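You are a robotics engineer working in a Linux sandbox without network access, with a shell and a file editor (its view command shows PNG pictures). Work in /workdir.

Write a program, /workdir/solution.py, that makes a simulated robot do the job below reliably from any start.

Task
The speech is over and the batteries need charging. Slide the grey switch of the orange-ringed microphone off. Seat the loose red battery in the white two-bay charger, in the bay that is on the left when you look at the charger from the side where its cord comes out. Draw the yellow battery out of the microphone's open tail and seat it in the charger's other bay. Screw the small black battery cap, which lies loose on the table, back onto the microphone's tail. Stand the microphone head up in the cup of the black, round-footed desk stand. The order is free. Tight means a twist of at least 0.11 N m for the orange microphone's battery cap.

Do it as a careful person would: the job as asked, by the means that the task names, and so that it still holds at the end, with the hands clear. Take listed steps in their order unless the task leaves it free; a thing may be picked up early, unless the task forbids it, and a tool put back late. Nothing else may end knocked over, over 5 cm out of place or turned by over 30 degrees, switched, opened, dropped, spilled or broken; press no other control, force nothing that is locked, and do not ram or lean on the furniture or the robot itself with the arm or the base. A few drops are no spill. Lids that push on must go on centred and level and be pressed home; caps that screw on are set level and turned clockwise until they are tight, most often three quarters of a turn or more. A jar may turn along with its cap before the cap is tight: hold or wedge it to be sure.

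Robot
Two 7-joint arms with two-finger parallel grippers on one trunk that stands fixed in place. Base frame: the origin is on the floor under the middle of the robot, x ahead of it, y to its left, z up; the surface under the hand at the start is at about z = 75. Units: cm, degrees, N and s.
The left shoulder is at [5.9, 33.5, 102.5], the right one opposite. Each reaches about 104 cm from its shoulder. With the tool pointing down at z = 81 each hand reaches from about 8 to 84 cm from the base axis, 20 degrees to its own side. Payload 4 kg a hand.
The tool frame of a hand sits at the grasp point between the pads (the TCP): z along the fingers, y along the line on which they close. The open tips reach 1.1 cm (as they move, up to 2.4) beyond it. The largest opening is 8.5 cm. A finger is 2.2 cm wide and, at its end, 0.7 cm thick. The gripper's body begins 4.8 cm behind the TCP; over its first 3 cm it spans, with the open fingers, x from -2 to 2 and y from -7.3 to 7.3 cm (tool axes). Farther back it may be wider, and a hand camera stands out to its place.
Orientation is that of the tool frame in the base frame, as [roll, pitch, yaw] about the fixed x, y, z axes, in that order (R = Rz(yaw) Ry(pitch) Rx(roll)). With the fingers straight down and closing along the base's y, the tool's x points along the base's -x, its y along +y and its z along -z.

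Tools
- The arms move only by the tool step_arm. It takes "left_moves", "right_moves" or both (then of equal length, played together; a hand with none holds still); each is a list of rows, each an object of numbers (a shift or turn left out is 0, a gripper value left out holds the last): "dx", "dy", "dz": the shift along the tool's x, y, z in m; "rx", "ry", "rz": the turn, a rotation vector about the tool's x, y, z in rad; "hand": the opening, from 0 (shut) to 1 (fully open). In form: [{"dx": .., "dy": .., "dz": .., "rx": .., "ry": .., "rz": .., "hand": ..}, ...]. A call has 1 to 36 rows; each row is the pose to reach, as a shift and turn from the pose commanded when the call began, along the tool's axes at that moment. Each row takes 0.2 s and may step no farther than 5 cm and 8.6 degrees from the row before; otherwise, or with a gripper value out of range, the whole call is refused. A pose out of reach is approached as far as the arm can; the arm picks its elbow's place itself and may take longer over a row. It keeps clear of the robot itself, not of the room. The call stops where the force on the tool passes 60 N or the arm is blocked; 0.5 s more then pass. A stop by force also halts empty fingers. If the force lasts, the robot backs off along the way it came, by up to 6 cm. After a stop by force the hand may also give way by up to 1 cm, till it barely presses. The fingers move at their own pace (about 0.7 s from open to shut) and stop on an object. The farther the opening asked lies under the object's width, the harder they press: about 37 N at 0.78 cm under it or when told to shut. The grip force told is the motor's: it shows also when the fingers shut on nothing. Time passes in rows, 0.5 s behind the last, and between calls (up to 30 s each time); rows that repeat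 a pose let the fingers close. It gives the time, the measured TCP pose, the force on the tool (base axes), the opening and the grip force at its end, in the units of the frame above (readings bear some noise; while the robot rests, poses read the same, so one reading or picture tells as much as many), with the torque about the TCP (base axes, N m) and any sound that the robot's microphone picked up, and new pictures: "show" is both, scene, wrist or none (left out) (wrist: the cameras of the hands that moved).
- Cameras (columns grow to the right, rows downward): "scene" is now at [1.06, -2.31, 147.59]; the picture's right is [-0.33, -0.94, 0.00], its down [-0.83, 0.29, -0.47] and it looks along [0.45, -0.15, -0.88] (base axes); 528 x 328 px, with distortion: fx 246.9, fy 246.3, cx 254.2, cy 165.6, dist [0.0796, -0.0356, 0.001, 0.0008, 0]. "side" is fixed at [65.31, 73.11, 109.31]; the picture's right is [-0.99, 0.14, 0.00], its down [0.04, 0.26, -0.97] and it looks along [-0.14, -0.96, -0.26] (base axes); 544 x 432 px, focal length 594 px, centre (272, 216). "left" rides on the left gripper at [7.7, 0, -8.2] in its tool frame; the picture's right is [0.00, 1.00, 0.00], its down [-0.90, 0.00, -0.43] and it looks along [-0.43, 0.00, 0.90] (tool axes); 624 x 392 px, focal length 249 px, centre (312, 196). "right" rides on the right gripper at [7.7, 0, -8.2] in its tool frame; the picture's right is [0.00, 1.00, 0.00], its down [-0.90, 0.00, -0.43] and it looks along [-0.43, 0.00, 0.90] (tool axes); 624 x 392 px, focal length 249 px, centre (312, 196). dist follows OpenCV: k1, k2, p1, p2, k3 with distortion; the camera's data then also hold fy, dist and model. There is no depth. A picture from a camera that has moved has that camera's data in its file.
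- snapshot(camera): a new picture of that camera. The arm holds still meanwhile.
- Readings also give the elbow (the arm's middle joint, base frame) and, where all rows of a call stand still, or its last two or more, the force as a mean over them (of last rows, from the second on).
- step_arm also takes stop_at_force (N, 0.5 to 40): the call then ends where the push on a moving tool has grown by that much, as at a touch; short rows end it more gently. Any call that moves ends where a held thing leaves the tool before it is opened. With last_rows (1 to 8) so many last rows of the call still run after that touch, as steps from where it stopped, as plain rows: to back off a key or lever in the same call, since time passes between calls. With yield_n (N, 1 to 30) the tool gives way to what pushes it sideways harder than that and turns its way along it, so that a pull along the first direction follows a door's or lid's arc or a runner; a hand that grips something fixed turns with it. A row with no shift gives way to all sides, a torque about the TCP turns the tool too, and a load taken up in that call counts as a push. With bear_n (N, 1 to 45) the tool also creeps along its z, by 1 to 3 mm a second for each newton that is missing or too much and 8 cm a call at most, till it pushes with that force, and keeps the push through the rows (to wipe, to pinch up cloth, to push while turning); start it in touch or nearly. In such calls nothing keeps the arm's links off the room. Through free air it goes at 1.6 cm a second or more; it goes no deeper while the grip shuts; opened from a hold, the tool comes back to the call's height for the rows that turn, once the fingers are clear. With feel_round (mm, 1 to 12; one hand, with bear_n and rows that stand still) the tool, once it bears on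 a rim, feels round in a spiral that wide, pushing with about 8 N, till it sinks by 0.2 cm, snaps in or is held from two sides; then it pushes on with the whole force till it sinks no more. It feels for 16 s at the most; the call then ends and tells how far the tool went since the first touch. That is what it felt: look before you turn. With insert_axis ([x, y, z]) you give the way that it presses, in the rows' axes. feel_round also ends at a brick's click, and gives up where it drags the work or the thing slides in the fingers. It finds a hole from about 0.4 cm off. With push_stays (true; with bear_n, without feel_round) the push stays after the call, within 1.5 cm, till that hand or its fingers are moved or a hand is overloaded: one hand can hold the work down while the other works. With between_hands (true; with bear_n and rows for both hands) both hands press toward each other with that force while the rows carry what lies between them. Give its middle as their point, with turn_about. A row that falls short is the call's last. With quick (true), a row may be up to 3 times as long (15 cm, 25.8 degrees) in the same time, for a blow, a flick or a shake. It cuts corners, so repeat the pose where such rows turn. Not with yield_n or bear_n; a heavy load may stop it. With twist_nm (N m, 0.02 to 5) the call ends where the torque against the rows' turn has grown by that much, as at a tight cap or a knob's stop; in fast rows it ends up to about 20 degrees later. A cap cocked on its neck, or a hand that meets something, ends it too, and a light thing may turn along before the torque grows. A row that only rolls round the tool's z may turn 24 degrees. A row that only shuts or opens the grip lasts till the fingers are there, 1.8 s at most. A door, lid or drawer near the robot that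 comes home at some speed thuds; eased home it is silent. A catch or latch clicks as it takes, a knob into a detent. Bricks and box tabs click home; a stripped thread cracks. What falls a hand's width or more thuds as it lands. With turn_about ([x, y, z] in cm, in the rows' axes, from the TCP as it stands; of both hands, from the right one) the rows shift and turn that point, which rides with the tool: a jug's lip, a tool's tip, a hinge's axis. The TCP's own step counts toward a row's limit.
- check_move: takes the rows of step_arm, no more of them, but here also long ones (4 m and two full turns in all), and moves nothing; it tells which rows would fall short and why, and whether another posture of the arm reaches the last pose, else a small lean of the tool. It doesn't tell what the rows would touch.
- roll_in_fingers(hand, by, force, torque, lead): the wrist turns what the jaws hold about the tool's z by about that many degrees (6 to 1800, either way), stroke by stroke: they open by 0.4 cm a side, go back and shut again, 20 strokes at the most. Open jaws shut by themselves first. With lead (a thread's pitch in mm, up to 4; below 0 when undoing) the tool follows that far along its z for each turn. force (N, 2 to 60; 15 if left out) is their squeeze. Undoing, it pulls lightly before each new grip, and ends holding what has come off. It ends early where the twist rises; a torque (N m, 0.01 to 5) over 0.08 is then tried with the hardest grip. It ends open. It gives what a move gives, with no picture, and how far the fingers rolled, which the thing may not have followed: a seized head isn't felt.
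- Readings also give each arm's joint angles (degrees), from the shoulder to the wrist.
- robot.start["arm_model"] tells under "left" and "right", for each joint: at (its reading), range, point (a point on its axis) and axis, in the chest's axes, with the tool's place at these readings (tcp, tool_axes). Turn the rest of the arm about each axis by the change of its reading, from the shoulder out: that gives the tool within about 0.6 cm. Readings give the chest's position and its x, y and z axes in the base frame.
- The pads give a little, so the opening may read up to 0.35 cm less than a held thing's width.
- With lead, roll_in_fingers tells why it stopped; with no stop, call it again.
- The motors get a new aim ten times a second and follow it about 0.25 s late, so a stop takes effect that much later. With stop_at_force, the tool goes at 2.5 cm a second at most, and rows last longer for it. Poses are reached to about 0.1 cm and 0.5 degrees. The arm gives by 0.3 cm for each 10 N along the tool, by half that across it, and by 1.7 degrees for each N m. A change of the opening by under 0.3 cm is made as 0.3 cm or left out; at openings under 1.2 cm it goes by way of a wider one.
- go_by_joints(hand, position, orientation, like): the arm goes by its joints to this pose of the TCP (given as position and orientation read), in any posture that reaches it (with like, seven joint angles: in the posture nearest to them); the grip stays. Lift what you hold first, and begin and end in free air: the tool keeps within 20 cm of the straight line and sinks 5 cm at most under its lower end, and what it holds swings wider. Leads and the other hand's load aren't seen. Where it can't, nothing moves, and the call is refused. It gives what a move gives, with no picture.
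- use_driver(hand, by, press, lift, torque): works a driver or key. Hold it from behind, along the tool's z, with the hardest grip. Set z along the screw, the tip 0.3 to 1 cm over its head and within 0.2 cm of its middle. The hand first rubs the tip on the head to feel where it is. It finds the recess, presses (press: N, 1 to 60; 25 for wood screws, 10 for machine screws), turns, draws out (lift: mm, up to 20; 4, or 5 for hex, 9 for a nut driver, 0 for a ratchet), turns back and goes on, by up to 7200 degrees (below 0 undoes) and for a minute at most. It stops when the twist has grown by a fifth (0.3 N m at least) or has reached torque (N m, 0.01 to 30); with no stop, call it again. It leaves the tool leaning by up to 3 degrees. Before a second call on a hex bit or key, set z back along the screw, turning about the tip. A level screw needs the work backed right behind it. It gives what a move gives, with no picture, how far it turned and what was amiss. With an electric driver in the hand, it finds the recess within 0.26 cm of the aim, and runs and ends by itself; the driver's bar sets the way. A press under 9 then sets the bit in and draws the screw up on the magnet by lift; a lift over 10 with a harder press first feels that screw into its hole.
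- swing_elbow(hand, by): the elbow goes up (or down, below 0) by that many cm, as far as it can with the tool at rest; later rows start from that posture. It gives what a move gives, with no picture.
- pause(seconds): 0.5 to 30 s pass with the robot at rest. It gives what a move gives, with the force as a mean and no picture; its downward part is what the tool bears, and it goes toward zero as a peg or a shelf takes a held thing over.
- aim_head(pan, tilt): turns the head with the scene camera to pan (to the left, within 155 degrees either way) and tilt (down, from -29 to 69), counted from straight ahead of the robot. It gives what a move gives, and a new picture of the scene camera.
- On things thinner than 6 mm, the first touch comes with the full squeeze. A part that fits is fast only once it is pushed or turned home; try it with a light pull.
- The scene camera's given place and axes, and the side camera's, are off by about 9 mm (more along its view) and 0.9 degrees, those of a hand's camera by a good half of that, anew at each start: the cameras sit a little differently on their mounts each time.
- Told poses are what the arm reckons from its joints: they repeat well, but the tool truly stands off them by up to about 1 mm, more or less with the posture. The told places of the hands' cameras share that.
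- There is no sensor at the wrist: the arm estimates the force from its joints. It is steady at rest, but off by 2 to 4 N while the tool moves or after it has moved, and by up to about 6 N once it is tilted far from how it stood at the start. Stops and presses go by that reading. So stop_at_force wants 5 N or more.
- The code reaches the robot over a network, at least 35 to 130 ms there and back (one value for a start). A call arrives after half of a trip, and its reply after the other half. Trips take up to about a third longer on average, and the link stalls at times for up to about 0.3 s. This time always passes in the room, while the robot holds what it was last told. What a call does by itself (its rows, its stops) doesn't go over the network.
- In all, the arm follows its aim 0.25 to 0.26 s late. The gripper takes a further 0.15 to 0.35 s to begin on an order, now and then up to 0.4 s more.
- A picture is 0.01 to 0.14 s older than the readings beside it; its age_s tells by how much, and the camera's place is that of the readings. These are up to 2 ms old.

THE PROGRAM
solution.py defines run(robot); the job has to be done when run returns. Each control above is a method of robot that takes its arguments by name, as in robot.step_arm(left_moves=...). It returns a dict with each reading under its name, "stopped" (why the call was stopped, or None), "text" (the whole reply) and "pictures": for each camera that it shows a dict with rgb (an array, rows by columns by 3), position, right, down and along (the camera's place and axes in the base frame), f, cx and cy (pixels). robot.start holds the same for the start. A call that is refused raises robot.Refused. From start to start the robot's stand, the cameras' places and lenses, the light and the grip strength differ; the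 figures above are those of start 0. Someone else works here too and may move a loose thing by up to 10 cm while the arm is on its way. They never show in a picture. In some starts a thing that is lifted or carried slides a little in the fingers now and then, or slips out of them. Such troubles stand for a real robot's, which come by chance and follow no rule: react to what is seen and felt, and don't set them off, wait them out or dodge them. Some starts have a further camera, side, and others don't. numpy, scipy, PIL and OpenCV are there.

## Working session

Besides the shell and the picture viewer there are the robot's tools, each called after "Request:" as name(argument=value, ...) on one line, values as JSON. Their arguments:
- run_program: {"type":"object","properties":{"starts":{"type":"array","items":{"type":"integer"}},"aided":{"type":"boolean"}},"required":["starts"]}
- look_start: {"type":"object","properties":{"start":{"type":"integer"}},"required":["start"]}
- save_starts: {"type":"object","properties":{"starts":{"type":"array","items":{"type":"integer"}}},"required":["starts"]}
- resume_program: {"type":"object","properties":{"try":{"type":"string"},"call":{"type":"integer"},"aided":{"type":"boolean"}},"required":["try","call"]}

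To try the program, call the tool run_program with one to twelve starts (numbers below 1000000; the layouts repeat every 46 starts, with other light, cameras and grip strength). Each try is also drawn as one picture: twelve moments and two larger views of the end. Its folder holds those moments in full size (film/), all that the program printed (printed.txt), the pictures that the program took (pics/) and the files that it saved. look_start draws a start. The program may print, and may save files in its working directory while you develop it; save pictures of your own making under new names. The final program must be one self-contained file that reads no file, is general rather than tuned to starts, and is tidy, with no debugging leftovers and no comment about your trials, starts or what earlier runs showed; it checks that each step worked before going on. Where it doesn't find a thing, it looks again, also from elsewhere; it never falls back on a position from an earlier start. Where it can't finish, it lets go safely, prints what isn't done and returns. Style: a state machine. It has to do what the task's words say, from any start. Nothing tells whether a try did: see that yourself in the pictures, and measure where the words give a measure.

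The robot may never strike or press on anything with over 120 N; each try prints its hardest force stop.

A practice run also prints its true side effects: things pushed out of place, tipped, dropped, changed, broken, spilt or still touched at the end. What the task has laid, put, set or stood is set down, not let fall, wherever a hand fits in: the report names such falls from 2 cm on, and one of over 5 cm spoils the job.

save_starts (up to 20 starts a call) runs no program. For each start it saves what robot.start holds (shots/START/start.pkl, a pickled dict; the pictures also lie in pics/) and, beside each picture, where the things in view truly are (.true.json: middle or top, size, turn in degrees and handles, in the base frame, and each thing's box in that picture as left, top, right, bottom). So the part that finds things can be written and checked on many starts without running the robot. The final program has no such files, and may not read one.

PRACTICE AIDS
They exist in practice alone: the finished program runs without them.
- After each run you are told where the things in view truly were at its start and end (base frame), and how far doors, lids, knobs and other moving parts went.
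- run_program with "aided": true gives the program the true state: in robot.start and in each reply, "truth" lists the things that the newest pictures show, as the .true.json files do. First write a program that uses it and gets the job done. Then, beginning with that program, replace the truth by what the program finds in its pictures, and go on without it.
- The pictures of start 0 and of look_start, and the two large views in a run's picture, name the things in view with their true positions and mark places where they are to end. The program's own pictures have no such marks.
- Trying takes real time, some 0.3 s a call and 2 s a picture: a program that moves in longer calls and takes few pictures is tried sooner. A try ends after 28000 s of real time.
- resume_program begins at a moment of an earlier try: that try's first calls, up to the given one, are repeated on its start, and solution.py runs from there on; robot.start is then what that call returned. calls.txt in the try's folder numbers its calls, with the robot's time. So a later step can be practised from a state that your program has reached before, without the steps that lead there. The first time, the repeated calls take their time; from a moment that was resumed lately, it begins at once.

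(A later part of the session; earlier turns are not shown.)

```bash
cd /workdir/dev; cat p6*.py p7*.py
```

```text
# ---------------------------------------------------------------- colours

def ramp(value, zero, one):
    return np.clip((value - zero) / (one - zero), 0, 1)


def warm(hue, width):
    """A test for a vivid colour between yellow (hue 0) and red (hue 1)."""
    def test(colours):
        red, green, blue = np.moveaxis(colours, -1, 0)
        off_hue = np.abs((red - green) / np.maximum(red - blue, 0.01) - hue)
        return ramp(red - blue, 0.45, 0.8) * ramp(off_hue, 1.6 * width, width)
    return test


RED, ORANGE, YELLOW = warm(1.0, 0.18), warm(0.38, 0.28), warm(0.12, 0.17)


def white(colours):
    return ramp(colours.min(-1), 1.3, 1.9)


def silver(colours):
    return ramp(colours.min(-1), 0.9, 1.5)


def black(colours):
    return ramp(colours.max(-1), 1.6, 1.1) * ramp(colours[..., 0] - colours[..., 2], 0.3, 0.12)


def mean_share(values):
    values = np.concatenate(values)
    return float(values.sum() / (len(values) + 2))


def share(test, points, pictures):
    """How many of the points pass a colour test, over the pictures that show them."""
    return mean_share([test(picture.colours(points)) for picture in pictures])


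def band(test, shape, pose, low, high, pictures):
    """How much of a band round a turned shape passes a colour test."""
    sides = [pose.to_world(shape.facing(pose.to_local(picture.camera.p), low, high)) for picture in pictures]
    return mean_share([test(picture.colours(side)) for picture, side in zip(pictures, sides)])


def disc(radius):
    return cv2.getStructuringElement(cv2.MORPH_ELLIPSE, (2 * int(radius) + 1,) * 2)


def patches(test, pictures, grid, z, width, number):
    """The places at height z at which patches of a colour, not much wider than that, stand out most."""
    views = [grid.view(picture, test(picture.tones).astype(np.float32), z) for picture in pictures]
    colour = sum(image * clear for image, clear in views) / (sum(clear for _, clear in views) + 0.5)
    narrow = cv2.morphologyEx(colour, cv2.MORPH_TOPHAT, disc(0.75 * width / grid.step))
    spots = peaks(blur(narrow, (0.5 + 0.25 * width) / grid.step), grid, number, apart=width)
    return [at_height(spot, z) for spot in spots]


# ---------------------------------------------------------------- the things of the job

def lying(point, degrees, tilt=0.0):
    """The pose of a turned shape that lies with its z axis at that bearing, and its x axis up."""
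    return Pose(point, axes_from(heading(degrees) + Z * np.tan(np.radians(tilt)), Z))


def on_level(reach, degrees=0.0):
    """The freedoms of a thing on a level surface."""
    return slides(reach, X, Y) + (pivots(degrees, Z) if degrees else [])


def propped(reach, degrees):
    """The further freedoms of a thing that lies on something else."""
    return slides(reach, Z) + pivots(degrees, X, Y)


class Thing:
    """A thing of the job: its shape, how it is told by its colours, and where it was last seen."""

    name, shape, width = None, None, None
    enough = 0.2
    pose = None

    def likeness(self, pose, pictures):
        """How well the colours suit the thing at a pose, from 0 to 1."""
        low, high = self.shape.profile[[0, -1], 0]
        return band(black, self.shape, pose, low + 0.3, high - 0.3, pictures)

    def guesses(self, pictures, grid):
        """Rounds of the search, the usual way to rest first: groups of likely poses, and their freedoms."""
        raise NotImplementedError

    def leeway(self, reach):
        """The freedoms to be a little off its pose, where it rests."""
        return on_level(reach) + slides(0.2, Z)

    def match(self, guess, pictures, freedoms, colour_weight=1.0):
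        pose, quality = fit(self.shape, guess, pictures, freedoms)
        return quality * self.likeness(pose, pictures) ** colour_weight, pose

    def search(self, pictures, grid):
        """The thing's pose in the pictures, or None. Of each group of guesses the two likeliest are fitted."""
        for groups, freedoms in self.guesses(pictures, grid):
            rated = [sorted([(self.likeness(guess, pictures), guess) for guess in group], key=first)[-2:] for group in groups]
            matches = [self.match(guess, pictures, freedoms) for promise, guess in sum(rated, []) if promise > 0.15]
            score, pose = max(matches, key=first, default=(0, None))
            if score > self.enough:
                return pose
        return None

    def confirm(self, pictures, freedoms, guesses=()):
        """Whether the pictures show the thing near its pose, or clearly better near another guess; if so, the pose is
        corrected. Colours count for less here, since a hand close by casts its shadow."""
        matches = [self.match(guess, pictures, freedoms, 0.3) for guess in (self.pose, *guesses)]
        score, pose = max(matches, key=lambda match: match[0] + 0.02 * (match is matches[0]))
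        if score > 0.7 * self.enough:
            self.pose = pose
        return self.pose is pose

    def outlined(self, poses, pictures, grid):
        """Guesses by the outline alone, for a thing that rests in one of the given ways."""
        found = []
        for pose in poses:
            scores = scan(self.shape, pose, pictures, grid)
            found += [(scores[grid.index(spot)], pose.at(at_height(spot, pose.p[2]))) for spot in peaks(scores, grid, 3)]
        return [[pose] for _, pose in sorted(found, key=first)[-4:]]


class Cell(Thing):
    """A battery; its z axis points to the white plus end."""

    shape, width, enough = CELL, 1.4, 0.27

    def __init__(self, name, colour, side):
        self.name, self.colour = name, colour
        self.bay = lying([0, 2.7 * side, ChargerShape.TOP + self.width / 2], 0)

    def likeness(self, pose, pictures):
        beyond = max(band(self.colour, CELL, pose.shifted(way), -2, 0.8, pictures) for way in (2 * pose.y, -2 * pose.y))
        return (ramp(band(self.colour, CELL, pose, -2.1, 0.9, pictures), 0, 0.55) * (1 - beyond)
                * band(white, CELL, pose, 1.45, 2.1, pictures) ** 0.5)

    def lies_in(self, charger, pictures):
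        """Whether its bay shows its colour, with the white end at the plus sign."""
        body, end = (band(lambda colours: self.colour(2.5 * colours), CELL, charger.pose @ self.bay, low, high, pictures)
                     for low, high in ((-2.1, 0.9), (1.5, 2.1)))
        return body - end > 0.3

    def leeway(self, reach):
        return on_level(reach, 10) + (propped(0.3, 6) if self.pose.p[2] > TABLE + 1 else [])

    def guesses(self, pictures, grid):
        for height, freedoms in ((0, []), (2.2, propped(0.8, 12)), (0.9, propped(0.8, 12))):
            spots = patches(self.colour, pictures, grid, TABLE + height + 1, 2.0, 8)
            yield ([[lying(spot - 0.3 * Z + 0.6 * heading(a), a) for a in range(half, half + 180, 20)]
                    for spot in spots for half in (0, 180)], on_level(0.8, 14) + freedoms)


class Microphone(Thing):
    """Its origin is the end of its threaded neck, and z points to its head."""

    name, shape, width, enough = "microphone", MICROPHONE, 3.55, 0.16
    NECK_HEIGHT, TILT, KNOB_HEIGHT = 1.56, 3.0, 2.35

    def likeness(self, pose, pictures):
        head = share(silver, pose.to_world([[x, y, 18.3] for x in (-1, 0, 1) for y in (-1, 0, 1)]), pictures)
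        return (ramp(band(ORANGE, self.shape, pose, 15.2, 15.8, pictures), -0.3, 0.5) * ramp(head, -0.3, 0.6)
                * band(black, self.shape, pose, 2, 14, pictures))

    def leeway(self, reach):
        return super().leeway(reach) + pivots(4 * reach, Z, lever=-10 * self.pose.z)

    def holds_cell(self, pictures):
        return bool(self.pose) and band(YELLOW, CELL, self.pose, -1.2, -0.2, pictures) > 0.3

    def guesses(self, pictures, grid):
        spots = patches(ORANGE, pictures, grid, TABLE + 3.6, 1.8, 12)
        for height, freedoms in ((0, []), (1, propped(1.5, 6))):
            yield ([[lying(at_height(spot, TABLE + self.NECK_HEIGHT + height) - 15.5 * heading(a), a, self.TILT)
                     for a in range(0, 360, 10)] for spot in spots], on_level(1.6, 8) + freedoms)

    def knob(self, pictures):
        """The switch's grey knob: how far it is from the neck's end and how far round from the x axis, or None."""
        along, around = np.arange(7.5, 13.5, 0.05), np.arange(-90, 90, 1.5)
        spokes = np.array([heading(a) for a in around])
        points = self.pose.to_world(along[:, None, None] * Z + self.KNOB_HEIGHT * spokes)
        total, weight = 0, 0.3
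        for picture in pictures:
            facing = (unit(picture.camera.p - points) * (spokes @ self.pose.R.T)).sum(-1) > 0.35
            seen = facing * picture.sees(points.reshape(-1, 3)).reshape(facing.shape)
            total = total + seen * np.log(sample(picture.tones.min(2), picture.project(points)) + 0.3)
            weight = weight + seen
        tones = cv2.blur((total / weight).astype(np.float32), (13, 15))
        raised = tones[22:-22] - np.maximum(tones[:-44], tones[44:])
        i, j = np.unravel_index(np.argmax(raised[16:]), raised[16:].shape)
        return (along[38 + i], around[j]) if raised[16 + i, j] > 0.15 else None


class Cap(Thing):
    """The battery cap; its z axis points to its mouth."""

    name, shape, width, enough = "battery cap", CAP, 3.3, 0.3

    def leeway(self, reach):
        return on_level(reach, 10 if abs(self.pose.z[2]) < 0.5 else 0)

    def guesses(self, pictures, grid):
        yield self.outlined([Pose(Z * (TABLE + 1.8), axes_from(-Z))], pictures, grid), on_level(0.6)
        yield self.outlined([lying(Z * (TABLE + 1.65), a) for a in range(0, 180, 20)], pictures, grid), on_level(0.6, 16)


class Stand(Thing):
    name, shape, enough = "desk stand", STAND, 0.32
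    FLOOR, RIM = 2.0, 9.5

    def guesses(self, pictures, grid):
        yield self.outlined([Pose(TABLE * Z)], pictures, grid), on_level(0.6)


class Charger(Thing):
    name, shape, enough = "charger", ChargerShape(), 0.13

    def likeness(self, pose, pictures):
        top = pose.to_world([[x, y, self.shape.TOP] for x in (-4, 3) for y in (-4.7, 0, 4.7)])
        beside = pose.to_world([[x, y, 0] for x in (-7.5, 0, 7.5) for y in (-8, 0, 8) if x or y])
        return share(white, top, pictures) * (1 - 0.6 * share(white, beside, pictures))

    def leeway(self, reach):
        return super().leeway(reach) + pivots(4, Z)

    def guesses(self, pictures, grid):
        spots = patches(white, pictures, grid, TABLE + self.shape.TOP, 10, 5)
        yield [[Pose(at_height(spot, TABLE), turn(Z, a)) for a in range(0, 180, 15)] for spot in spots], on_level(1.5, 12)

    def marked(self, pose, pictures):
        """How much darker than the plain top it is where the lamps and plus signs belong, on the cord's side."""
        marks, plain = (share(lambda colours: colours[:, 1], pose.to_world(points), pictures)
                        for points in (self.shape.MARKS, self.shape.MARKS * [0.8, 0, 1]))
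        return max(1 - marks / max(plain, 0.1), 0.0)

    def search(self, pictures, grid):
        found = super().search(pictures, grid)
        if found is None:
            return None
        turns = [self.match(found.turned(turn(Z, a)), pictures, on_level(0.7, 2)) for a in range(0, 360, 90)]
        turns = sorted([(score * self.marked(pose, pictures), pose) for score, pose in turns], key=first)
        return turns[-1][1] if turns[-1][0] > 1.5 * turns[-2][0] + 0.005 else None
# ---------------------------------------------------------------- room on the table

FLOOR_PLAN = TableGrid(0.5)
Placed = namedtuple("Placed", "shape pose")


def relief(things):
    """How high the things stand over each spot of the table."""
    heights = np.zeros(FLOOR_PLAN.xy.shape[:2], np.float32)
    for thing in things:
        points = thing.pose.to_world(thing.shape.bulk)
        np.maximum.at(heights, FLOOR_PLAN.index(points), points[:, 2] - TABLE + 0.2)
    return heights


def covered(picture):
    """Where a picture shows something other than the plain table."""
    tones = blur(picture.tones, 1.2)
    sharp = np.linalg.norm(blur(picture.edges, 0.8), axis=2) > 0.42
    coloured = (tones.max(2) - tones.min(2) > 0.6) | (tones.min(2) > 1.9)
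    return cv2.morphologyEx((sharp | coloured).astype(np.uint8), cv2.MORPH_CLOSE, disc(5)).astype(np.float32)


def find_clutter(pictures, known):
    """How high other things than the known ones may stand: the room through which no picture shows bare table."""
    covers = [covered(picture) for picture in pictures]
    standing = cv2.dilate(relief(known), disc(3)) == 0
    heights = np.zeros(standing.shape, np.float32)
    for height in np.arange(0.3, 12):
        views = [FLOOR_PLAN.view(picture, cover, TABLE + height) for picture, cover in zip(pictures, covers)]
        seen = sum(clear for _, clear in views)
        bare = sum((1 - cover) * clear for cover, clear in views)
        standing &= bare < np.maximum(0.6, 0.26 * seen)
        heights[standing] = height + 0.7
    return heights * (cv2.boxFilter(np.sign(heights), -1, (7, 7), normalize=False) > 3.5)


def hand_bulk(opening):
    """Points on a gripper, its camera and the wrist behind it, in tool axes."""
    tip, span = tip_reach(opening), 5.2 + opening / 4
    fingers = [(x, side * (opening / 2 + thickness), tip - up) for x in (-1.1, 1.1) for side in (1, -1)
               for thickness, up in ((0, 0), (0.7, 0), (1.3, 2.2), (1.9, 4.4))]
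    return np.vstack([fingers, lattice((-2, -span, -7.8), (2, span, -4.8), 2), lattice((4, -2.3, -10), (9.7, 2.3, -7.3), 2),
                      *[circle(z * Z, 4.7, 2)[0] for z in range(-31, -9, 3)]])


def load_bulk(thing, hold):
    """Points on a gripper and the thing that it holds, in tool axes."""
    return np.vstack([hand_bulk(thing.width), hold.to_world(thing.shape.bulk[::7])])


class Room:
    """What stands in the hands' way, and how much free table there is round each spot."""

    def __init__(self, clutter, things):
        heights = np.maximum(clutter, relief(things))
        self.heights = cv2.dilate(heights, disc(2))
        blocked = (heights > 0) | (cv2.dilate(heights, disc(6)) > 6)
        self.free = cv2.distanceTransform((~blocked).astype(np.uint8), cv2.DIST_L2, 5) * FLOOR_PLAN.step

    def intrusion(self, poses, bulk):
        """How deep the bulk dips into the things or the table at any of the poses; below 0 if it stays clear."""
        points = np.vstack([pose.to_world(bulk) for pose in poses])
        return float((TABLE + self.heights[FLOOR_PLAN.index(points)] - points[:, 2]).max())

    def crowding(self, poses, opening):
        """A cost for the hand's coming too near to something at these poses."""
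        return 4 * max(self.intrusion(poses, hand_bulk(opening)), 0.0)

    def route(self, start, end, bulk, extra_roll=0.0):
        """Tool poses from above one pose to above another, just high enough to clear everything."""
        poses = [start] + between(start, end, extra_roll, step=3.4, angle=14)
        rise = max(self.intrusion(poses, bulk) + 1.0, 2.0)
        return [pose.raised(rise) for pose in poses]

    def vacancies(self, points, radius, spacing=1.5):
        """Shifts along the table that leave that much free table round the points, the shortest first."""
        shifts = lattice((-24, -24, 0), (24, 24, 0), spacing)
        free = self.free[FLOOR_PLAN.index(np.asarray(points)[None] + shifts[:, None])].min(1)
        return shifts[np.argsort(np.linalg.norm(shifts, axis=1) + 12 * np.maximum(radius - free, 0))]
```

```bash
cd /workdir/dev; cat p8*.py; cat tail_dev.py build.py lg show.py rp.py
```

```text
# ---------------------------------------------------------------- handling things

HOVER = 5.0
MAIN_VIEWS = ((48, 10, 108, -110), (54, 6, 106, -45), (72, 6, 108, -10), (56, 16, 103, 50))
FURTHER_VIEWS = ((40, 14, 110, -90), (60, 0, 104, -70), (80, 12, 108, 0), (70, 30, 108, 20), (46, 30, 110, 70))


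def pointing_down(degrees, lean=0.0):
    """Tool axes with the camera at that bearing, and the fingers leaning from straight down toward it."""
    return axes_from(heading(degrees) * np.sin(np.radians(lean)) - Z * np.cos(np.radians(lean)), heading(degrees))


def viewing(target, degrees, slope, distance):
    """The tool pose from which the camera looks at a target along a bearing, sloping down by so many degrees."""
    along = heading(degrees) * np.cos(np.radians(slope)) - Z * np.sin(np.radians(slope))
    return Pose(target - distance * along, axes_from(along, heading(degrees - 90))) @ CAMERA_MOUNT.inverse()


def gripping(point, axes, beyond, width):
    """The tool pose at which the fingertips, shut on that width, reach so far beyond a point."""
    return Pose(point, axes).backed(tip_reach(width) - beyond)


def across(along, side, lean, beyond, width):
    """A grip across a lying thing, in its axes: the camera on the side of +z or -z, the fingers leaning that way."""
    fingers = side * Z * np.sin(np.radians(lean)) - X * np.cos(np.radians(lean))
    return gripping(along * Z, axes_from(fingers, side * Z), beyond, width)


class Hands:
    """What the two arms can do with the things on the table."""

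    def __init__(self, robot, things):
        self.rig = Rig(robot)
        self.arms = [self.rig.left, self.rig.right]
        self.things = things
        self.clutter = relief([])

    def other(self, arm):
        return self.arms[arm is self.rig.left]

    def room(self, *leaving_out):
        return Room(self.clutter, [thing for thing in self.things if thing.pose and thing not in leaving_out])

    def park(self, arm):
        rest = Pose([38, 38 * arm.kinematics.outward, 108], pointing_down(0))
        if arm.aim.gap(rest)[0] > 1:
            arm.cross(rest, arm.kinematics.best_posture(rest)[0])

    def set_out(self, arms, plans, costs=None, opening=None):
        """Bring one of the arms to the first pose of the easiest plan; the other one makes way unless it is busy."""
        ways = [way for arm in arms for way in arm.ways(plans, costs or [0] * len(plans)) if np.isfinite(way.cost)]
        for way in sorted(ways, key=first)[:5]:
            if not self.other(way.arm).busy:
                self.park(self.other(way.arm))
            if way.arm.begin(way, opening):
                return way
        raise Setback("no arm finds a way to its work")

    def survey(self, views):
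        """Pictures of the table from above, by both hands."""
        pictures = []
        for arm in self.arms:
            side = arm.kinematics.outward
            for x, y, z, degrees in views:
                try:
                    self.set_out([arm], [[viewing(np.array([x, side * y, TABLE]), side * degrees, 90, z - TABLE)]],
                                 opening=None if arm.opening > FULL_OPENING - 0.2 else FULL_OPENING)
                except Setback:
                    continue
                pictures.append(arm.picture())
        return pictures

    @staticmethod
    def sight(thing, pictures):
        """Find a thing on the table afresh, near where it was. Gives how far it has moved."""
        before = thing.pose
        if not thing.confirm(pictures, thing.leeway(0.7)):
            thing.pose = thing.search(pictures, TableGrid(0.4, before.p[:2] - 22, before.p[:2] + 22))
            if thing.pose is None:
                raise Setback(f"the {thing.name} is not where it was")
        distance, angle = thing.pose.gap(before)
        return distance + angle / 10

    @staticmethod
    def sight_held(arm, pictures):
        """Find out how the load lies in the fingers; it may have slid or swung between the pads."""
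        thing, tool = arm.load, arm.pose
        thing.pose = tool @ arm.hold
        pads = tool.to_world([0, 0, 1.5])
        freedoms = slides(0.4, tool.x, tool.z) + slides(0.12, tool.y) + pivots(5, tool.y, lever=thing.pose.p - pads)
        guesses = [thing.pose.turned(turn(tool.y, swung), pads).shifted(sideways * tool.x - down * Z)
                   for swung, sideways, down in product((0, 9, -9), (0, 0.7, -0.7), (0, 0.7))]
        if arm.opening < thing.width - 0.6 or not thing.confirm(pictures, freedoms, guesses[1:]):
            raise Setback(f"the {thing.name} does not sit in the fingers as it should")
        arm.hold = tool.inverse() @ thing.pose

    def approach(self, arms, thing, options, opening):
        """Hover over a thing, for the easiest of the options, and look at it from there. The options are given by a
        function of the room, as (grip in the thing's axes, the tool poses that are to follow, cost).
        Gives the arm, the grip and the option's number."""
        for _ in range(4):
            room = self.room(thing)
            grips, onward, costs = zip(*options(room))
            tools = [thing.pose @ grip for grip in grips]
            way = self.set_out(arms, [[tool.raised(HOVER), tool, *poses] for tool, poses in zip(tools, onward)],
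                               [cost + room.crowding([tool], opening) for tool, cost in zip(tools, costs)], opening)
            if self.sight(thing, [way.arm.picture()]) < 1.5:
                return way.arm, grips[way.number], way.number
        raise Setback(f"the {thing.name} does not stay in one place")

    @staticmethod
    def grasp(arm, thing, tool, width=None):
        """From above, put the fingers round a thing and shut them on it."""
        arm.move(tool.at(at_height(tool.p, arm.aim.p[2])))
        if arm.feel(tool, 8):
            if arm.pose.gap(tool)[0] > 0.5:
                raise Setback(f"the fingers met something before they were round the {thing.name}")
            arm.move(arm.aim.raised(0.1))
        if abs(arm.grip(0) + 0.1 - (width or thing.width)) > 0.45:
            raise Setback(f"the fingers did not shut on the {thing.name}")
        hold = arm.pose.inverse() @ thing.pose
        arm.hold = Pose(hold.p * [1, 0, 1], axes_from(hold.z * [1, 0, 1], hold.x))
        arm.busy, arm.load, arm.origin = True, thing, thing.pose
        thing.pose = arm.pose @ arm.hold

    def carry(self, arm, poses, costs=None):
        """Carry the load low over the table to above the easiest of these poses for it. Gives that pose."""
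        room, bulk = self.room(arm.load), load_bulk(arm.load, arm.hold)
        routes = []
        for pose, cost in zip(poses, costs or [0] * len(poses)):
            tool = pose @ arm.hold.inverse()
            for roll in (0, 360, -360) if arm.aim.gap(tool)[1] > 110 else (0,):
                route = room.route(arm.aim, tool, bulk, roll) + [tool]
                routes.append((arm.strain(route) + cost + len(route) / 100, route, pose))
        for cost, route, pose in sorted(routes, key=first)[:5]:
            if np.isfinite(cost) and arm.allows(arm.path(route)):
                arm.move(route[0], step=1.2)
                arm.move(*route[1:-1])
                arm.load.pose = arm.pose @ arm.hold
                return pose
        raise Setback(f"the {arm.name} arm finds no way to carry the {arm.load.name}")

    @staticmethod
    def lower(arm, pose):
        """Bring the load down toward a pose until it touches."""
        arm.feel((pose @ arm.hold.inverse()).raised(-0.8), 6)
        if arm.opening < arm.load.width - 0.6:
            raise Setback(f"the {arm.load.name} slipped out of the fingers")
        arm.load.pose = arm.pose @ arm.hold

    def put_down(self, arm, poses):
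        self.lower(arm, self.carry(arm, poses))
        arm.let_go()


# ================================================================ development only
import pickle, os, json, time, traceback
np.set_printoptions(precision=2, suppress=True, linewidth=200)
LOG = None
FITS = []
def log(*a): print(*a, file=LOG, flush=True)
class Recorder:
    """logs + records; replays the first calls of an earlier run"""
    def __init__(s, robot, replay=None, upto=0):
        s.robot, s.k, s.replay, s.upto = robot, 0, replay, upto
        s.Refused = robot.Refused
        s.start = replay[0] if replay else robot.start
        s.out = open('record.pkl', 'wb'); pickle.dump(s.start, s.out)
    def __getattr__(s, control):
        def call(**a):
            s.k += 1
            if s.k <= s.upto:
                name, _, r = s.replay[s.k]
                assert name == control, f'replay diverged at {s.k}: {name} recorded, {control} asked'
            else:
                try: r = getattr(s.robot, control)(**a)
                except s.Refused as e: r = str(e)
            pickle.dump((control, a, r), s.out); s.out.flush()
            if isinstance(r, str): log(f'#{s.k} REFUSED', control, r[:200]); raise s.Refused(r)
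            if control == 'check_move':
                if 'fall short' in r['text']: log(f'#{s.k} check', r['text'][:200])
            elif control == 'snapshot':
                r['pictures'][a['camera']]['k'] = s.k
                for t in r.get('truth', []):
                    if any(n in t['name'] for n in DEV.get('truth', [])): log('   TRUTH', t['name'][-12:], *[t[k] for k in ('centre', 'yaw', 'tilt', 'now') if k in t])
            else:
                hs = [h for h in ('left', 'right') if h + '_moves' in a or a.get('hand') == h] or ['left', 'right']
                extra = [l[:200] for l in r['text'].split('\n') if not l.startswith(('clock', 'left', 'right', 'chest', 'head pan')) and l and l != r['stopped']]
                opts = {k: v for k, v in a.items() if not k.endswith('moves') and k not in ('position', 'orientation', 'like', 'hand')}
                for h in hs: log(f"#{s.k} t={r['clock']:.0f} {control[:4]}", *[f'{k[:4]}={v}' for k, v in opts.items()], h[0].upper(), r[h + '_position'], np.round(r[h + '_orientation']).astype(int).tolist(), f"F={r[h+'_wrist_force']} w={r[h+'_grip_width']} q={np.round(r[h+'_joint angles']).astype(int).tolist()}", (r['stopped'] or '')[:100], *extra)
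            return r
        return call
def read_record(run):
    out = []
    with open(run + '/record.pkl', 'rb') as f:
        while True:
            try: out.append(pickle.load(f))
            except Exception: return out
_pinit = Picture.__init__
def _picture(self, arm, data): _pinit(self, arm, data); self.k = data.get('k', 0)
Picture.__init__ = _picture
def _note(kind, thing, pose, pictures, score):
    ks = [p.k for p in pictures]
    log(f'   {kind} {thing.name} pics {ks if len(ks) < 4 else len(ks)} score {score:.2f}', 'NONE' if pose is None else f'p={pose.p} z={pose.z} x={pose.x}')
    if pose is not None:
        for p in pictures if len(pictures) < 4 else []:
            FITS.append((p.k, thing.name, p.project(trace(thing.shape, pose, p)[0])))
        pickle.dump(FITS, open('fits.pkl', 'wb'))
_match, _search, _confirm, _knob = Thing.match, Thing.search, Thing.confirm, Microphone.knob
SEEN = []
def match(self, *a): r = _match(self, *a); SEEN.append(r); return r
def search(self, pictures, grid): SEEN.clear(); r = _search(self, pictures, grid); _note('search', self, r, pictures, max([s for s, _ in SEEN] + [0])); return r
def confirm(self, pictures, *a):
    SEEN.clear(); before = self.pose; r = _confirm(self, pictures, *a); sc, pose = [m for m in SEEN if m[1] is self.pose][0] if r else max(SEEN, key=first)
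    _note(f'confirm({r},{np.round(pose.gap(before), 2)})', self, pose, pictures, sc); return r
def knob(self, pictures): r = _knob(self, pictures); log('   knob', r and np.round(r, 2)); return r
Thing.match, Thing.search, Thing.confirm, Microphone.knob = match, search, confirm, knob
_held = Hands.sight_held
def held(arm, pictures): _held(arm, pictures); log(f'   hold {arm.name} p={arm.hold.p} z={arm.hold.z}')
Hands.sight_held = staticmethod(held)
_set_out = Hands.set_out
def set_out(self, arms, plans, *a, **k):
    t = time.process_time(); w = _set_out(self, arms, plans, *a, **k)
    if len(plans) > 1: log(f'   way {w.arm.name} no {w.number}/{len(plans)} cost {w.cost:.2f} cpu {time.process_time()-t:.1f}')
    return w
Hands.set_out = set_out
def _wrap(name):
    f = getattr(Job, name)
    def g(self):
        log(f'=== {name} (call {self.hands.rig.robot.k}, cpu {time.process_time():.0f})')
        if DEV.get('stop') == name: return State.FINISH
        try: return f(self)
        except Setback as e:
            log('!!! SETBACK', e)
            if sum(self.setbacks.values()) >= DEV.get('setbacks', 99): raise SystemError('too many setbacks')
            raise
    setattr(Job, name, g)
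def main(robot, dev, replay=None, upto=0):
    global LOG, DEV
    DEV = dev; LOG = open('log.txt', 'w')
    if DEV.get('patch'): exec(open(DEV['patch']).read(), globals())
    for st in State:
        if st is not State.FINISH: _wrap(st.name.lower())
    try: Job(Recorder(robot, replay, upto)).run()
    except SystemError: print('STOPPED at setback')
    except Exception: log(traceback.format_exc()); print('EXC', traceback.format_exc()[-300:])
def run(robot):
    dev = json.load(open('/workdir/dev/dev.json'))
    r = dev.get('resume')
    main(robot, dev, read_record('/workdir/runs/' + r[0]) if r else None, r[1] if r else 0)
#!/usr/bin/env python3
# build.py            -> final solution.py ; build.py '{json}' -> dev solution.py with logging
import sys,glob,json
parts=[open(f).read().strip('\n') for f in sorted(glob.glob('/workdir/dev/p[0-9]_*.py'))]
src='\n\n\n'.join(parts)+'\n'
if len(sys.argv)>1:
    json.dump(json.loads(sys.argv[1]),open('/workdir/dev/dev.json','w')); src+=open('/workdir/dev/tail_dev.py').read()
compile(src,'solution.py','exec'); open('/workdir/solution.py','w').write(src); print(len(src.split('\n')),'lines')
#!/bin/bash
# lg RUN [from-pattern] : compact log
f=$(ls -d /workdir/runs/$1* | head -1)/log.txt
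sed -n "/${2:-.}/,\$p" $f | grep -v 'go_b' | sed 's/stopped: //; s/ q=\[.*\]//; s/the push on the tool grew.*/TOUCH/' | cut -c1-${3:-190} | head -${4:-90}
#!/usr/bin/env python3
# show.py RUN cols scale k[:crop] ... : pictures of a dev run with the fitted outlines
import sys,pickle,glob,cv2,numpy as np
sys.path.insert(0,'/workdir/dev'); from m import montage
run=sorted(glob.glob('/workdir/runs/'+sys.argv[1]+'*'))[0]; cols,sc=int(sys.argv[2]),float(sys.argv[3]); R=[]
with open(run+'/record.pkl','rb') as f:
    while True:
        try: R.append(pickle.load(f))
        except Exception: break
try: F=pickle.load(open(run+'/fits.pkl','rb'))
except Exception: F=[]
ims=[];names=[]
for a in sys.argv[4:]:
    k=int(a.split(':')[0]); _,arg,r=R[k]; im=cv2.resize(r['pictures'][arg['camera']]['rgb'][:,:,::-1],None,fx=sc,fy=sc,interpolation=cv2.INTER_CUBIC if sc>1 else cv2.INTER_AREA)
    im=(255*(im/255.)**.7).astype(np.uint8)
    for kk,n,px in F:
        if kk==k:
            for x,y in (px+.5)*sc-.5:
                if abs(x)<5000 and abs(y)<5000: cv2.circle(im,(int(round(x)),int(round(y))),0,(0,255,0),-1)
    if ':' in a: x0,y0,x1,y1=[int(int(v)*sc) for v in a.split(':')[1].split(',')]; im=im[y0:y1,x0:x1]
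    ims.append(im); names.append(f"{k} {arg['camera']}")
cv2.imwrite('/workdir/out/a.png',montage(ims,cols,names))
# offline access to a dev run: pic(k), and replay(run) with the current code
import glob,os,sys,pickle,time
for f in sorted(glob.glob('/workdir/dev/p[0-9]_*.py')): exec(compile(open(f).read(),f,'exec'))
np.set_printoptions(precision=2,suppress=True,linewidth=170)
sys.path.insert(0,'/workdir/dev'); from m import montage
def rundir(r): return sorted(glob.glob('/workdir/runs/'+r+'*'))[0]
def read_record(run):
    out=[]
    with open(run+'/record.pkl','rb') as f:
        while True:
            try: out.append(pickle.load(f))
            except Exception: return out
class Rec:
    def __init__(s,r):
        s.dir=rundir(r); s.R=read_record(s.dir); s.start=s.R[0]; s.rig=Rig(s); s.arms={'left':s.rig.left,'right':s.rig.right}
        s.ks=[k for k,x in enumerate(s.R) if k and x[0]=='snapshot']
        f=s.dir+'/mounts.pkl'
        if not os.path.exists(f):
            calibrate([s.pic(k) for k in s.ks[:8]]); pickle.dump({h:(a.mount.p,a.mount.R,a.offset) for h,a in s.arms.items()},open(f,'wb'))
        for h,(p,R,o) in pickle.load(open(f,'rb')).items(): s.arms[h].mount=Pose(p,R); s.arms[h].offset=o
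    def pic(s,k):
        for x in s.R[1:k+1]:
            if isinstance(x[2],dict): s.rig.readings.update(x[2])
        h=s.R[k][1]['camera']; p=Picture(s.arms[h],s.R[k][2]['pictures'][h]); p.k=k; p.truth=s.R[k][2].get('truth'); return p
def draw(p,items,scale=2,crop=None,gamma=.7):
    im=(255*(cv2.resize(p.rgb,None,fx=scale,fy=scale,interpolation=cv2.INTER_CUBIC)/255.)**gamma).astype(np.uint8); allp=[]
    for sh,pose in items:
        pts,_=trace(sh,pose,p); px=(p.project(pts)+.5)*scale-.5; allp.append(px)
        for (x,y),v in zip(px,p.sees(pts)):
            if abs(x)<5000 and abs(y)<5000: cv2.circle(im,(int(round(x)),int(round(y))),1 if scale>2 else 0,(0,255,0) if v else (255,0,255),-1)
    if crop:
        c=np.vstack(allp); c=((c.min(0)+c.max(0))/2).astype(int); im=cv2.getRectSubPix(im,crop,(float(np.clip(c[0],0,im.shape[1]-1)),float(np.clip(c[1],0,im.shape[0]-1))))
    return im
def save(ims,cols,names=None): cv2.imwrite('/workdir/out/a.png',montage([np.ascontiguousarray(i[:,:,::-1]) if i.ndim==3 else cv2.cvtColor(i,cv2.COLOR_GRAY2BGR) for i in ims],cols,names))
```

```bash
cd /workdir/dev; sed -n 1,300p p9*.py
```

```text
# ---------------------------------------------------------------- the job

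class Goal(Enum):
    SWITCH = "switching the microphone off"
    RED = "seating the red battery in the charger"
    YELLOW = "moving the yellow battery from the microphone to the charger"
    CAP = "screwing the battery cap on"
    STAND = "standing the microphone in the desk stand"


class State(Enum):
    LOOK = auto()
    CHOOSE = auto()
    SWITCH_OFF = auto()
    DRAW_CELL = auto()
    TAKE_CELL = auto()
    SEAT_CELL = auto()
    PRESS_CELL = auto()
    STAGE_CAP = auto()
    ERECT_MICROPHONE = auto()
    SET_CAP = auto()
    TIGHTEN_CAP = auto()
    TAKE_MICROPHONE = auto()
    STAND_MICROPHONE = auto()
    RECOVER = auto()
    FINISH = auto()


TRIES = 6
SWITCH_ON, SWITCH_OFF = 11.0, 10.0
MICROPHONE_GRIP = across(7.5, -1, 0, 1.3, Microphone.width)
CAP_DEPTH = 1.8
CAP_SET, CAP_HOME = -1.15, -0.9
TWIST = 0.2


class Job:
    """The state machine. Each state is a method that gives the next state; a setback leads to RECOVER."""

    def __init__(self, robot):
        self.charger, self.stand, self.microphone, self.cap = Charger(), Stand(), Microphone(), Cap()
        self.red, self.yellow = Cell("red battery", RED, -1), Cell("yellow battery", YELLOW, 1)
        self.hands = Hands(robot, [self.charger, self.stand, self.microphone, self.cap, self.red, self.yellow])
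        self.cells = {Goal.RED: self.red, Goal.YELLOW: self.yellow}
        self.goal, self.done, self.setbacks = None, set(), Counter()
        self.calibrated = self.yellow_drawn = self.cap_on = False
        self.holder = None

    def run(self):
        state = State.LOOK
        while state is not State.FINISH:
            try:
                state = getattr(self, state.name.lower())()
            except Setback as setback:
                print(f"Setback in {state.name}: {setback}.")
                self.setbacks[self.goal] += 1
                state = State.RECOVER if sum(self.setbacks.values()) < 4 * TRIES else State.FINISH
        self.finish()

    @property
    def head_and_tail_arms(self):
        """The arms on the sides to which the lying microphone's head and tail point."""
        return self.hands.arms if self.microphone.pose.z[1] > 0 else self.hands.arms[::-1]

    # ------------------------------------------------------------ looking and deciding

    def look(self):
        pictures = self.hands.survey(MAIN_VIEWS)
        if len(pictures) < 4:
            raise Setback("the hands could not look at the table")
        self.calibrated = self.calibrated or calibrate(pictures) < 0.08
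        for thing in self.hands.things:
            thing.pose = None
        if not self.locate(pictures):
            pictures += self.hands.survey(FURTHER_VIEWS)
            self.locate(pictures)
        self.hands.clutter = find_clutter(pictures, [thing for thing in self.hands.things if thing.pose])
        return State.CHOOSE

    def locate(self, pictures):
        """Search the pictures for what has not been found. Gives whether everything is found now."""
        grid, microphone = TableGrid(0.4), self.microphone
        for thing in (self.charger, self.stand, microphone):
            thing.pose = thing.pose or thing.search(pictures, grid)
        for goal, cell in self.cells.items():
            if self.charger.pose and cell.lies_in(self.charger, pictures):
                cell.pose = self.charger.pose @ cell.bay
                if goal not in self.done:
                    cell.confirm(pictures, on_level(0.8, 15) + propped(0.8, 12))
            elif cell is self.yellow and not self.yellow_drawn and microphone.holds_cell(pictures):
                cell.pose = microphone.pose @ Pose(0.9 * Z)
            else:
                cell.pose = cell.pose or cell.search(pictures, grid)
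                self.yellow_drawn |= cell is self.yellow and bool(cell.pose)
                if self.charger.pose:
                    self.done.discard(goal)
        if self.cap_on and Goal.CAP not in self.done and microphone.pose:
            self.cap.pose = microphone.pose @ Pose(CAP_SET * Z)
            self.mark_cap(self.cap.confirm(pictures, slides(0.5, microphone.pose.z) + slides(0.3, Z)))
        if not self.cap_on:
            self.cap.pose = self.cap.pose or self.cap.search(pictures, grid)
        return all(thing.pose for thing in self.hands.things if thing is not self.cap or not self.cap_on)

    def mark_cap(self, on):
        """From now on the cap counts as a part of the microphone, or as a loose thing."""
        self.cap_on, self.cap.pose = on, None
        self.microphone.shape = CAPPED if on else MICROPHONE

    def choose(self):
        """Take up the first goal that is open and whose things have been found."""
        needs = {Goal.SWITCH: [self.microphone],
                 Goal.RED: [self.red, self.charger],
                 Goal.YELLOW: [self.yellow, self.charger],
                 Goal.CAP: [self.microphone] + [self.cap] * (not self.cap_on),
                 Goal.STAND: [self.microphone, self.stand]}
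        ready = {Goal.CAP: self.yellow_drawn, Goal.STAND: self.cap_on}
        for goal in Goal:
            if goal not in self.done and self.setbacks[goal] < TRIES and ready.get(goal, True):
                self.goal = goal
                for thing in needs[goal]:
                    if not thing.pose:
                        self.setbacks[goal] += 1
                        raise Setback(f"the {thing.name} is nowhere to be seen")
                return self.first_state(goal)
        return State.FINISH

    def first_state(self, goal):
        if goal is Goal.SWITCH:
            return State.SWITCH_OFF
        if goal is Goal.YELLOW and not self.yellow_drawn:
            return State.DRAW_CELL
        if goal in self.cells:
            distance, angle = self.cell.pose.gap(self.charger.pose @ self.cell.bay)
            return State.PRESS_CELL if distance < 0.7 and angle < 15 else State.TAKE_CELL
        if goal is Goal.CAP:
            return State.ERECT_MICROPHONE if self.cap_on or self.cap_is_handy() else State.STAGE_CAP
        return State.TAKE_MICROPHONE

    # ------------------------------------------------------------ the switch

    def steady_microphone(self, arm, grips, width):
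        """Hold the microphone where it lies."""
        _, grip, _ = self.hands.approach([arm], self.microphone, lambda room: [(grip, [], i / 2) for i, grip in enumerate(grips)],
                                         width + 2.4)
        self.hands.grasp(arm, self.microphone, self.microphone.pose @ grip, width)
        arm.origin = None

    def switch_off(self):
        """One hand holds the tail; the other one's shut fingertips slide the knob toward the tail."""
        microphone, (pusher, holder) = self.microphone, self.head_and_tail_arms

        def read_knob(*arms):
            pictures = [arm.picture() for arm in arms]
            microphone.confirm(pictures, microphone.leeway(0.4))
            knob = microphone.knob(pictures)
            if knob is None:
                raise Setback("the switch is not in view")
            return knob

        def behind_knob(around, side):
            spoke = heading(around)
            return microphone.pose @ gripping(12.7 * Z + 1.9 * spoke, axes_from(-spoke, side * np.cross(spoke, Z)), 0, 0)

        self.steady_microphone(holder, [across(3.5, 1, lean, 0.9, 3.4) for lean in (37, 30, 45)], 3.4)
        along, around = read_knob(holder)
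        sides = (1, -1)
        plans = [[behind_knob(around, side).backed(4), behind_knob(around, side)] for side in sides]
        side = sides[self.hands.set_out([pusher], plans, [self.hands.room(microphone).crowding(plan, 0) for plan in plans], 0).number]
        for force in (14, 25, 40, 40, None):
            along, around = read_knob(holder, pusher)
            if along < SWITCH_OFF + 0.35:
                break
            if force is None:
                raise Setback("the switch does not slide")
            start = behind_knob(around, side)
            pusher.move(start.backed(1.5))
            if not pusher.feel(start.backed(-0.8), 6, step=0.15):
                raise Setback("the fingertips did not find the microphone's body")
            start = pusher.aim.backed(0.15)
            pusher.move(start)
            pusher.feel(start.shifted(-(1.7 + 0.04 * force) * microphone.pose.z), force, step=0.15)
            pusher.move(start, start.backed(4), step=1.5)
        self.done.add(Goal.SWITCH)
        self.hands.park(pusher)
        holder.let_go()
        return State.CHOOSE

    # ------------------------------------------------------------ the batteries

    @property
    def cell(self):
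        return self.cells[self.goal]

    def draw_cell(self):
        """One hand holds the microphone; the other one draws the battery out and lays it on the table."""
        hands, microphone, cell = self.hands, self.microphone, self.yellow
        holder, puller = self.head_and_tail_arms
        self.steady_microphone(holder, [across(13.5, -1, lean, 1.0, 3.8) for lean in (23, 32, 15)], 3.8)

        def options(room):
            for i, lean in enumerate((27, 18, 38)):
                grip = across(-1.3, 1, lean, 0.45, cell.width)
                drawn = [(microphone.pose @ grip).shifted(-way * microphone.pose.z) for way in (2.5, 5)]
                yield grip, drawn, i / 2 + room.crowding(drawn, cell.width)

        cell.pose = None
        _, grip, _ = hands.approach([puller], microphone, options, 3)
        cell.pose = microphone.pose @ Pose(0.9 * Z)
        hands.grasp(puller, cell, microphone.pose @ grip)
        puller.origin, start = None, puller.aim
        puller.run(between(start, start.shifted(-5 * microphone.pose.z), step=0.3))
        self.yellow_drawn = puller.pose.gap(start)[0] > 3.8
        if not self.yellow_drawn or puller.opening < cell.width - 0.6:
            raise Setback("the yellow battery did not come out with the fingers")
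        cell.pose = puller.pose @ puller.hold
        level = lying(at_height(cell.pose.p, TABLE + cell.width / 2), bearing(cell.pose.z))
        places = [level.shifted(shift) for shift in hands.room(cell).vacancies(level.to_world(np.outer((-2.5, 0, 2.5), Z)), 3.5)[:4]]
        puller.origin = places[0]
        place = hands.carry(puller, places, [0, 0.2, 0.4, 0.6])
        hands.lower(puller, place)
        puller.let_go()
        cell.pose = place
        holder.let_go()
        return State.CHOOSE

    def take_cell(self):
        hands, cell = self.hands, self.cell

        def options(room):
            for side, (along, cost) in product((1, -1), ((0, 0), (0.7, 1), (-0.7, 1))):
                grip = across(along, side, 0, 0.55, cell.width)
                seated = self.charger.pose @ cell.bay @ grip
                yield grip, room.route(cell.pose @ grip, seated, load_bulk(cell, grip.inverse())) + [seated], cost

        self.holder, grip, _ = hands.approach(hands.arms, cell, options, 3.2)
        hands.grasp(self.holder, cell, cell.pose @ grip)
        return State.SEAT_CELL

    def seat_cell(self):
        """Carry the battery to its bay, plus end to the plus sign, and push it in as far as the fingers can go."""
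        hands, cell, arm = self.hands, self.cell, self.holder

        def seated(along=0.0):
            return self.charger.pose @ cell.bay @ Pose(along * Z)

        def height():
            return (arm.pose @ arm.hold).p[2] - seated().p[2]

        hands.carry(arm, [seated()])
        for along in (0, 0.1, -0.1, 0.2, -0.2):
            for _ in range(4):
                arm.move((seated() @ arm.hold.inverse()).raised(2.2), step=1.5)
                pictures = [arm.picture()]
                hands.sight(self.charger, pictures)
                hands.sight_held(arm, pictures)
                distance, angle = cell.pose.gap(seated().raised(2.2))
                if distance < 0.6 and angle < 5:
                    break
            tool = seated(along) @ arm.hold.inverse()
            arm.move(tool.raised(2.0))
            arm.feel(tool, 7, step=0.12)
            if height() < 1.1:
                arm.feel(tool.raised(-0.6), 22, step=0.12)
                arm.let_go(back=2.5)
                cell.pose = seated()
                return State.PRESS_CELL
            arm.move(arm.aim.raised(1))
        raise Setback(f"the {cell.name} does not go into its bay")

    def press_cell(self):
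        """Press the battery home with the shut fingertips, and check its height and its look."""
        hands, cell = self.hands, self.cell
        grips = [cell.bay @ across(0, side, 0, -cell.width / 2, 0) for side in (1, -1)]
        way = hands.set_out(hands.arms, [[(self.charger.pose @ grip).raised(2.5), self.charger.pose @ grip] for grip in grips], opening=0)
        arm = way.arm
        arm.grip(0)
        pictures = [arm.picture()]
        hands.sight(self.charger, pictures)
        cell.pose, home = self.charger.pose @ cell.bay, self.charger.pose @ grips[way.number]
        if not cell.lies_in(self.charger, pictures):
            raise Setback(f"the {cell.name} is not in its bay")
        for force in (24, 40, 40):
            arm.move(home.raised(1.3))
            touched = arm.feel(home.raised(-0.04 * force), force, step=0.12)
            arm.move(home.raised(1.3))
            arm.feel(home.raised(-0.6), 6, step=0.1)
            height = arm.pose.p[2] - home.p[2]
            arm.move(home.raised(4))
            if touched and abs(height) < 0.25 and cell.lies_in(self.charger, [arm.picture()]):
                self.done.add(self.goal)
                return State.CHOOSE
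        raise Setback(f"the {cell.name} does not go home in its bay")

    # ------------------------------------------------------------ the cap

    def cap_is_handy(self):
        """Whether the cap stands mouth down, with room round it, where the tail's arm can take it from straight above."""
        worker, pose = self.head_and_tail_arms[1], self.cap.pose
        return (pose.z[2] < -0.9 and norm(flat(pose.p - worker.kinematics.shoulder)) < 67
                and self.hands.room(self.cap).free[FLOOR_PLAN.index(pose.p)] > 3)
```

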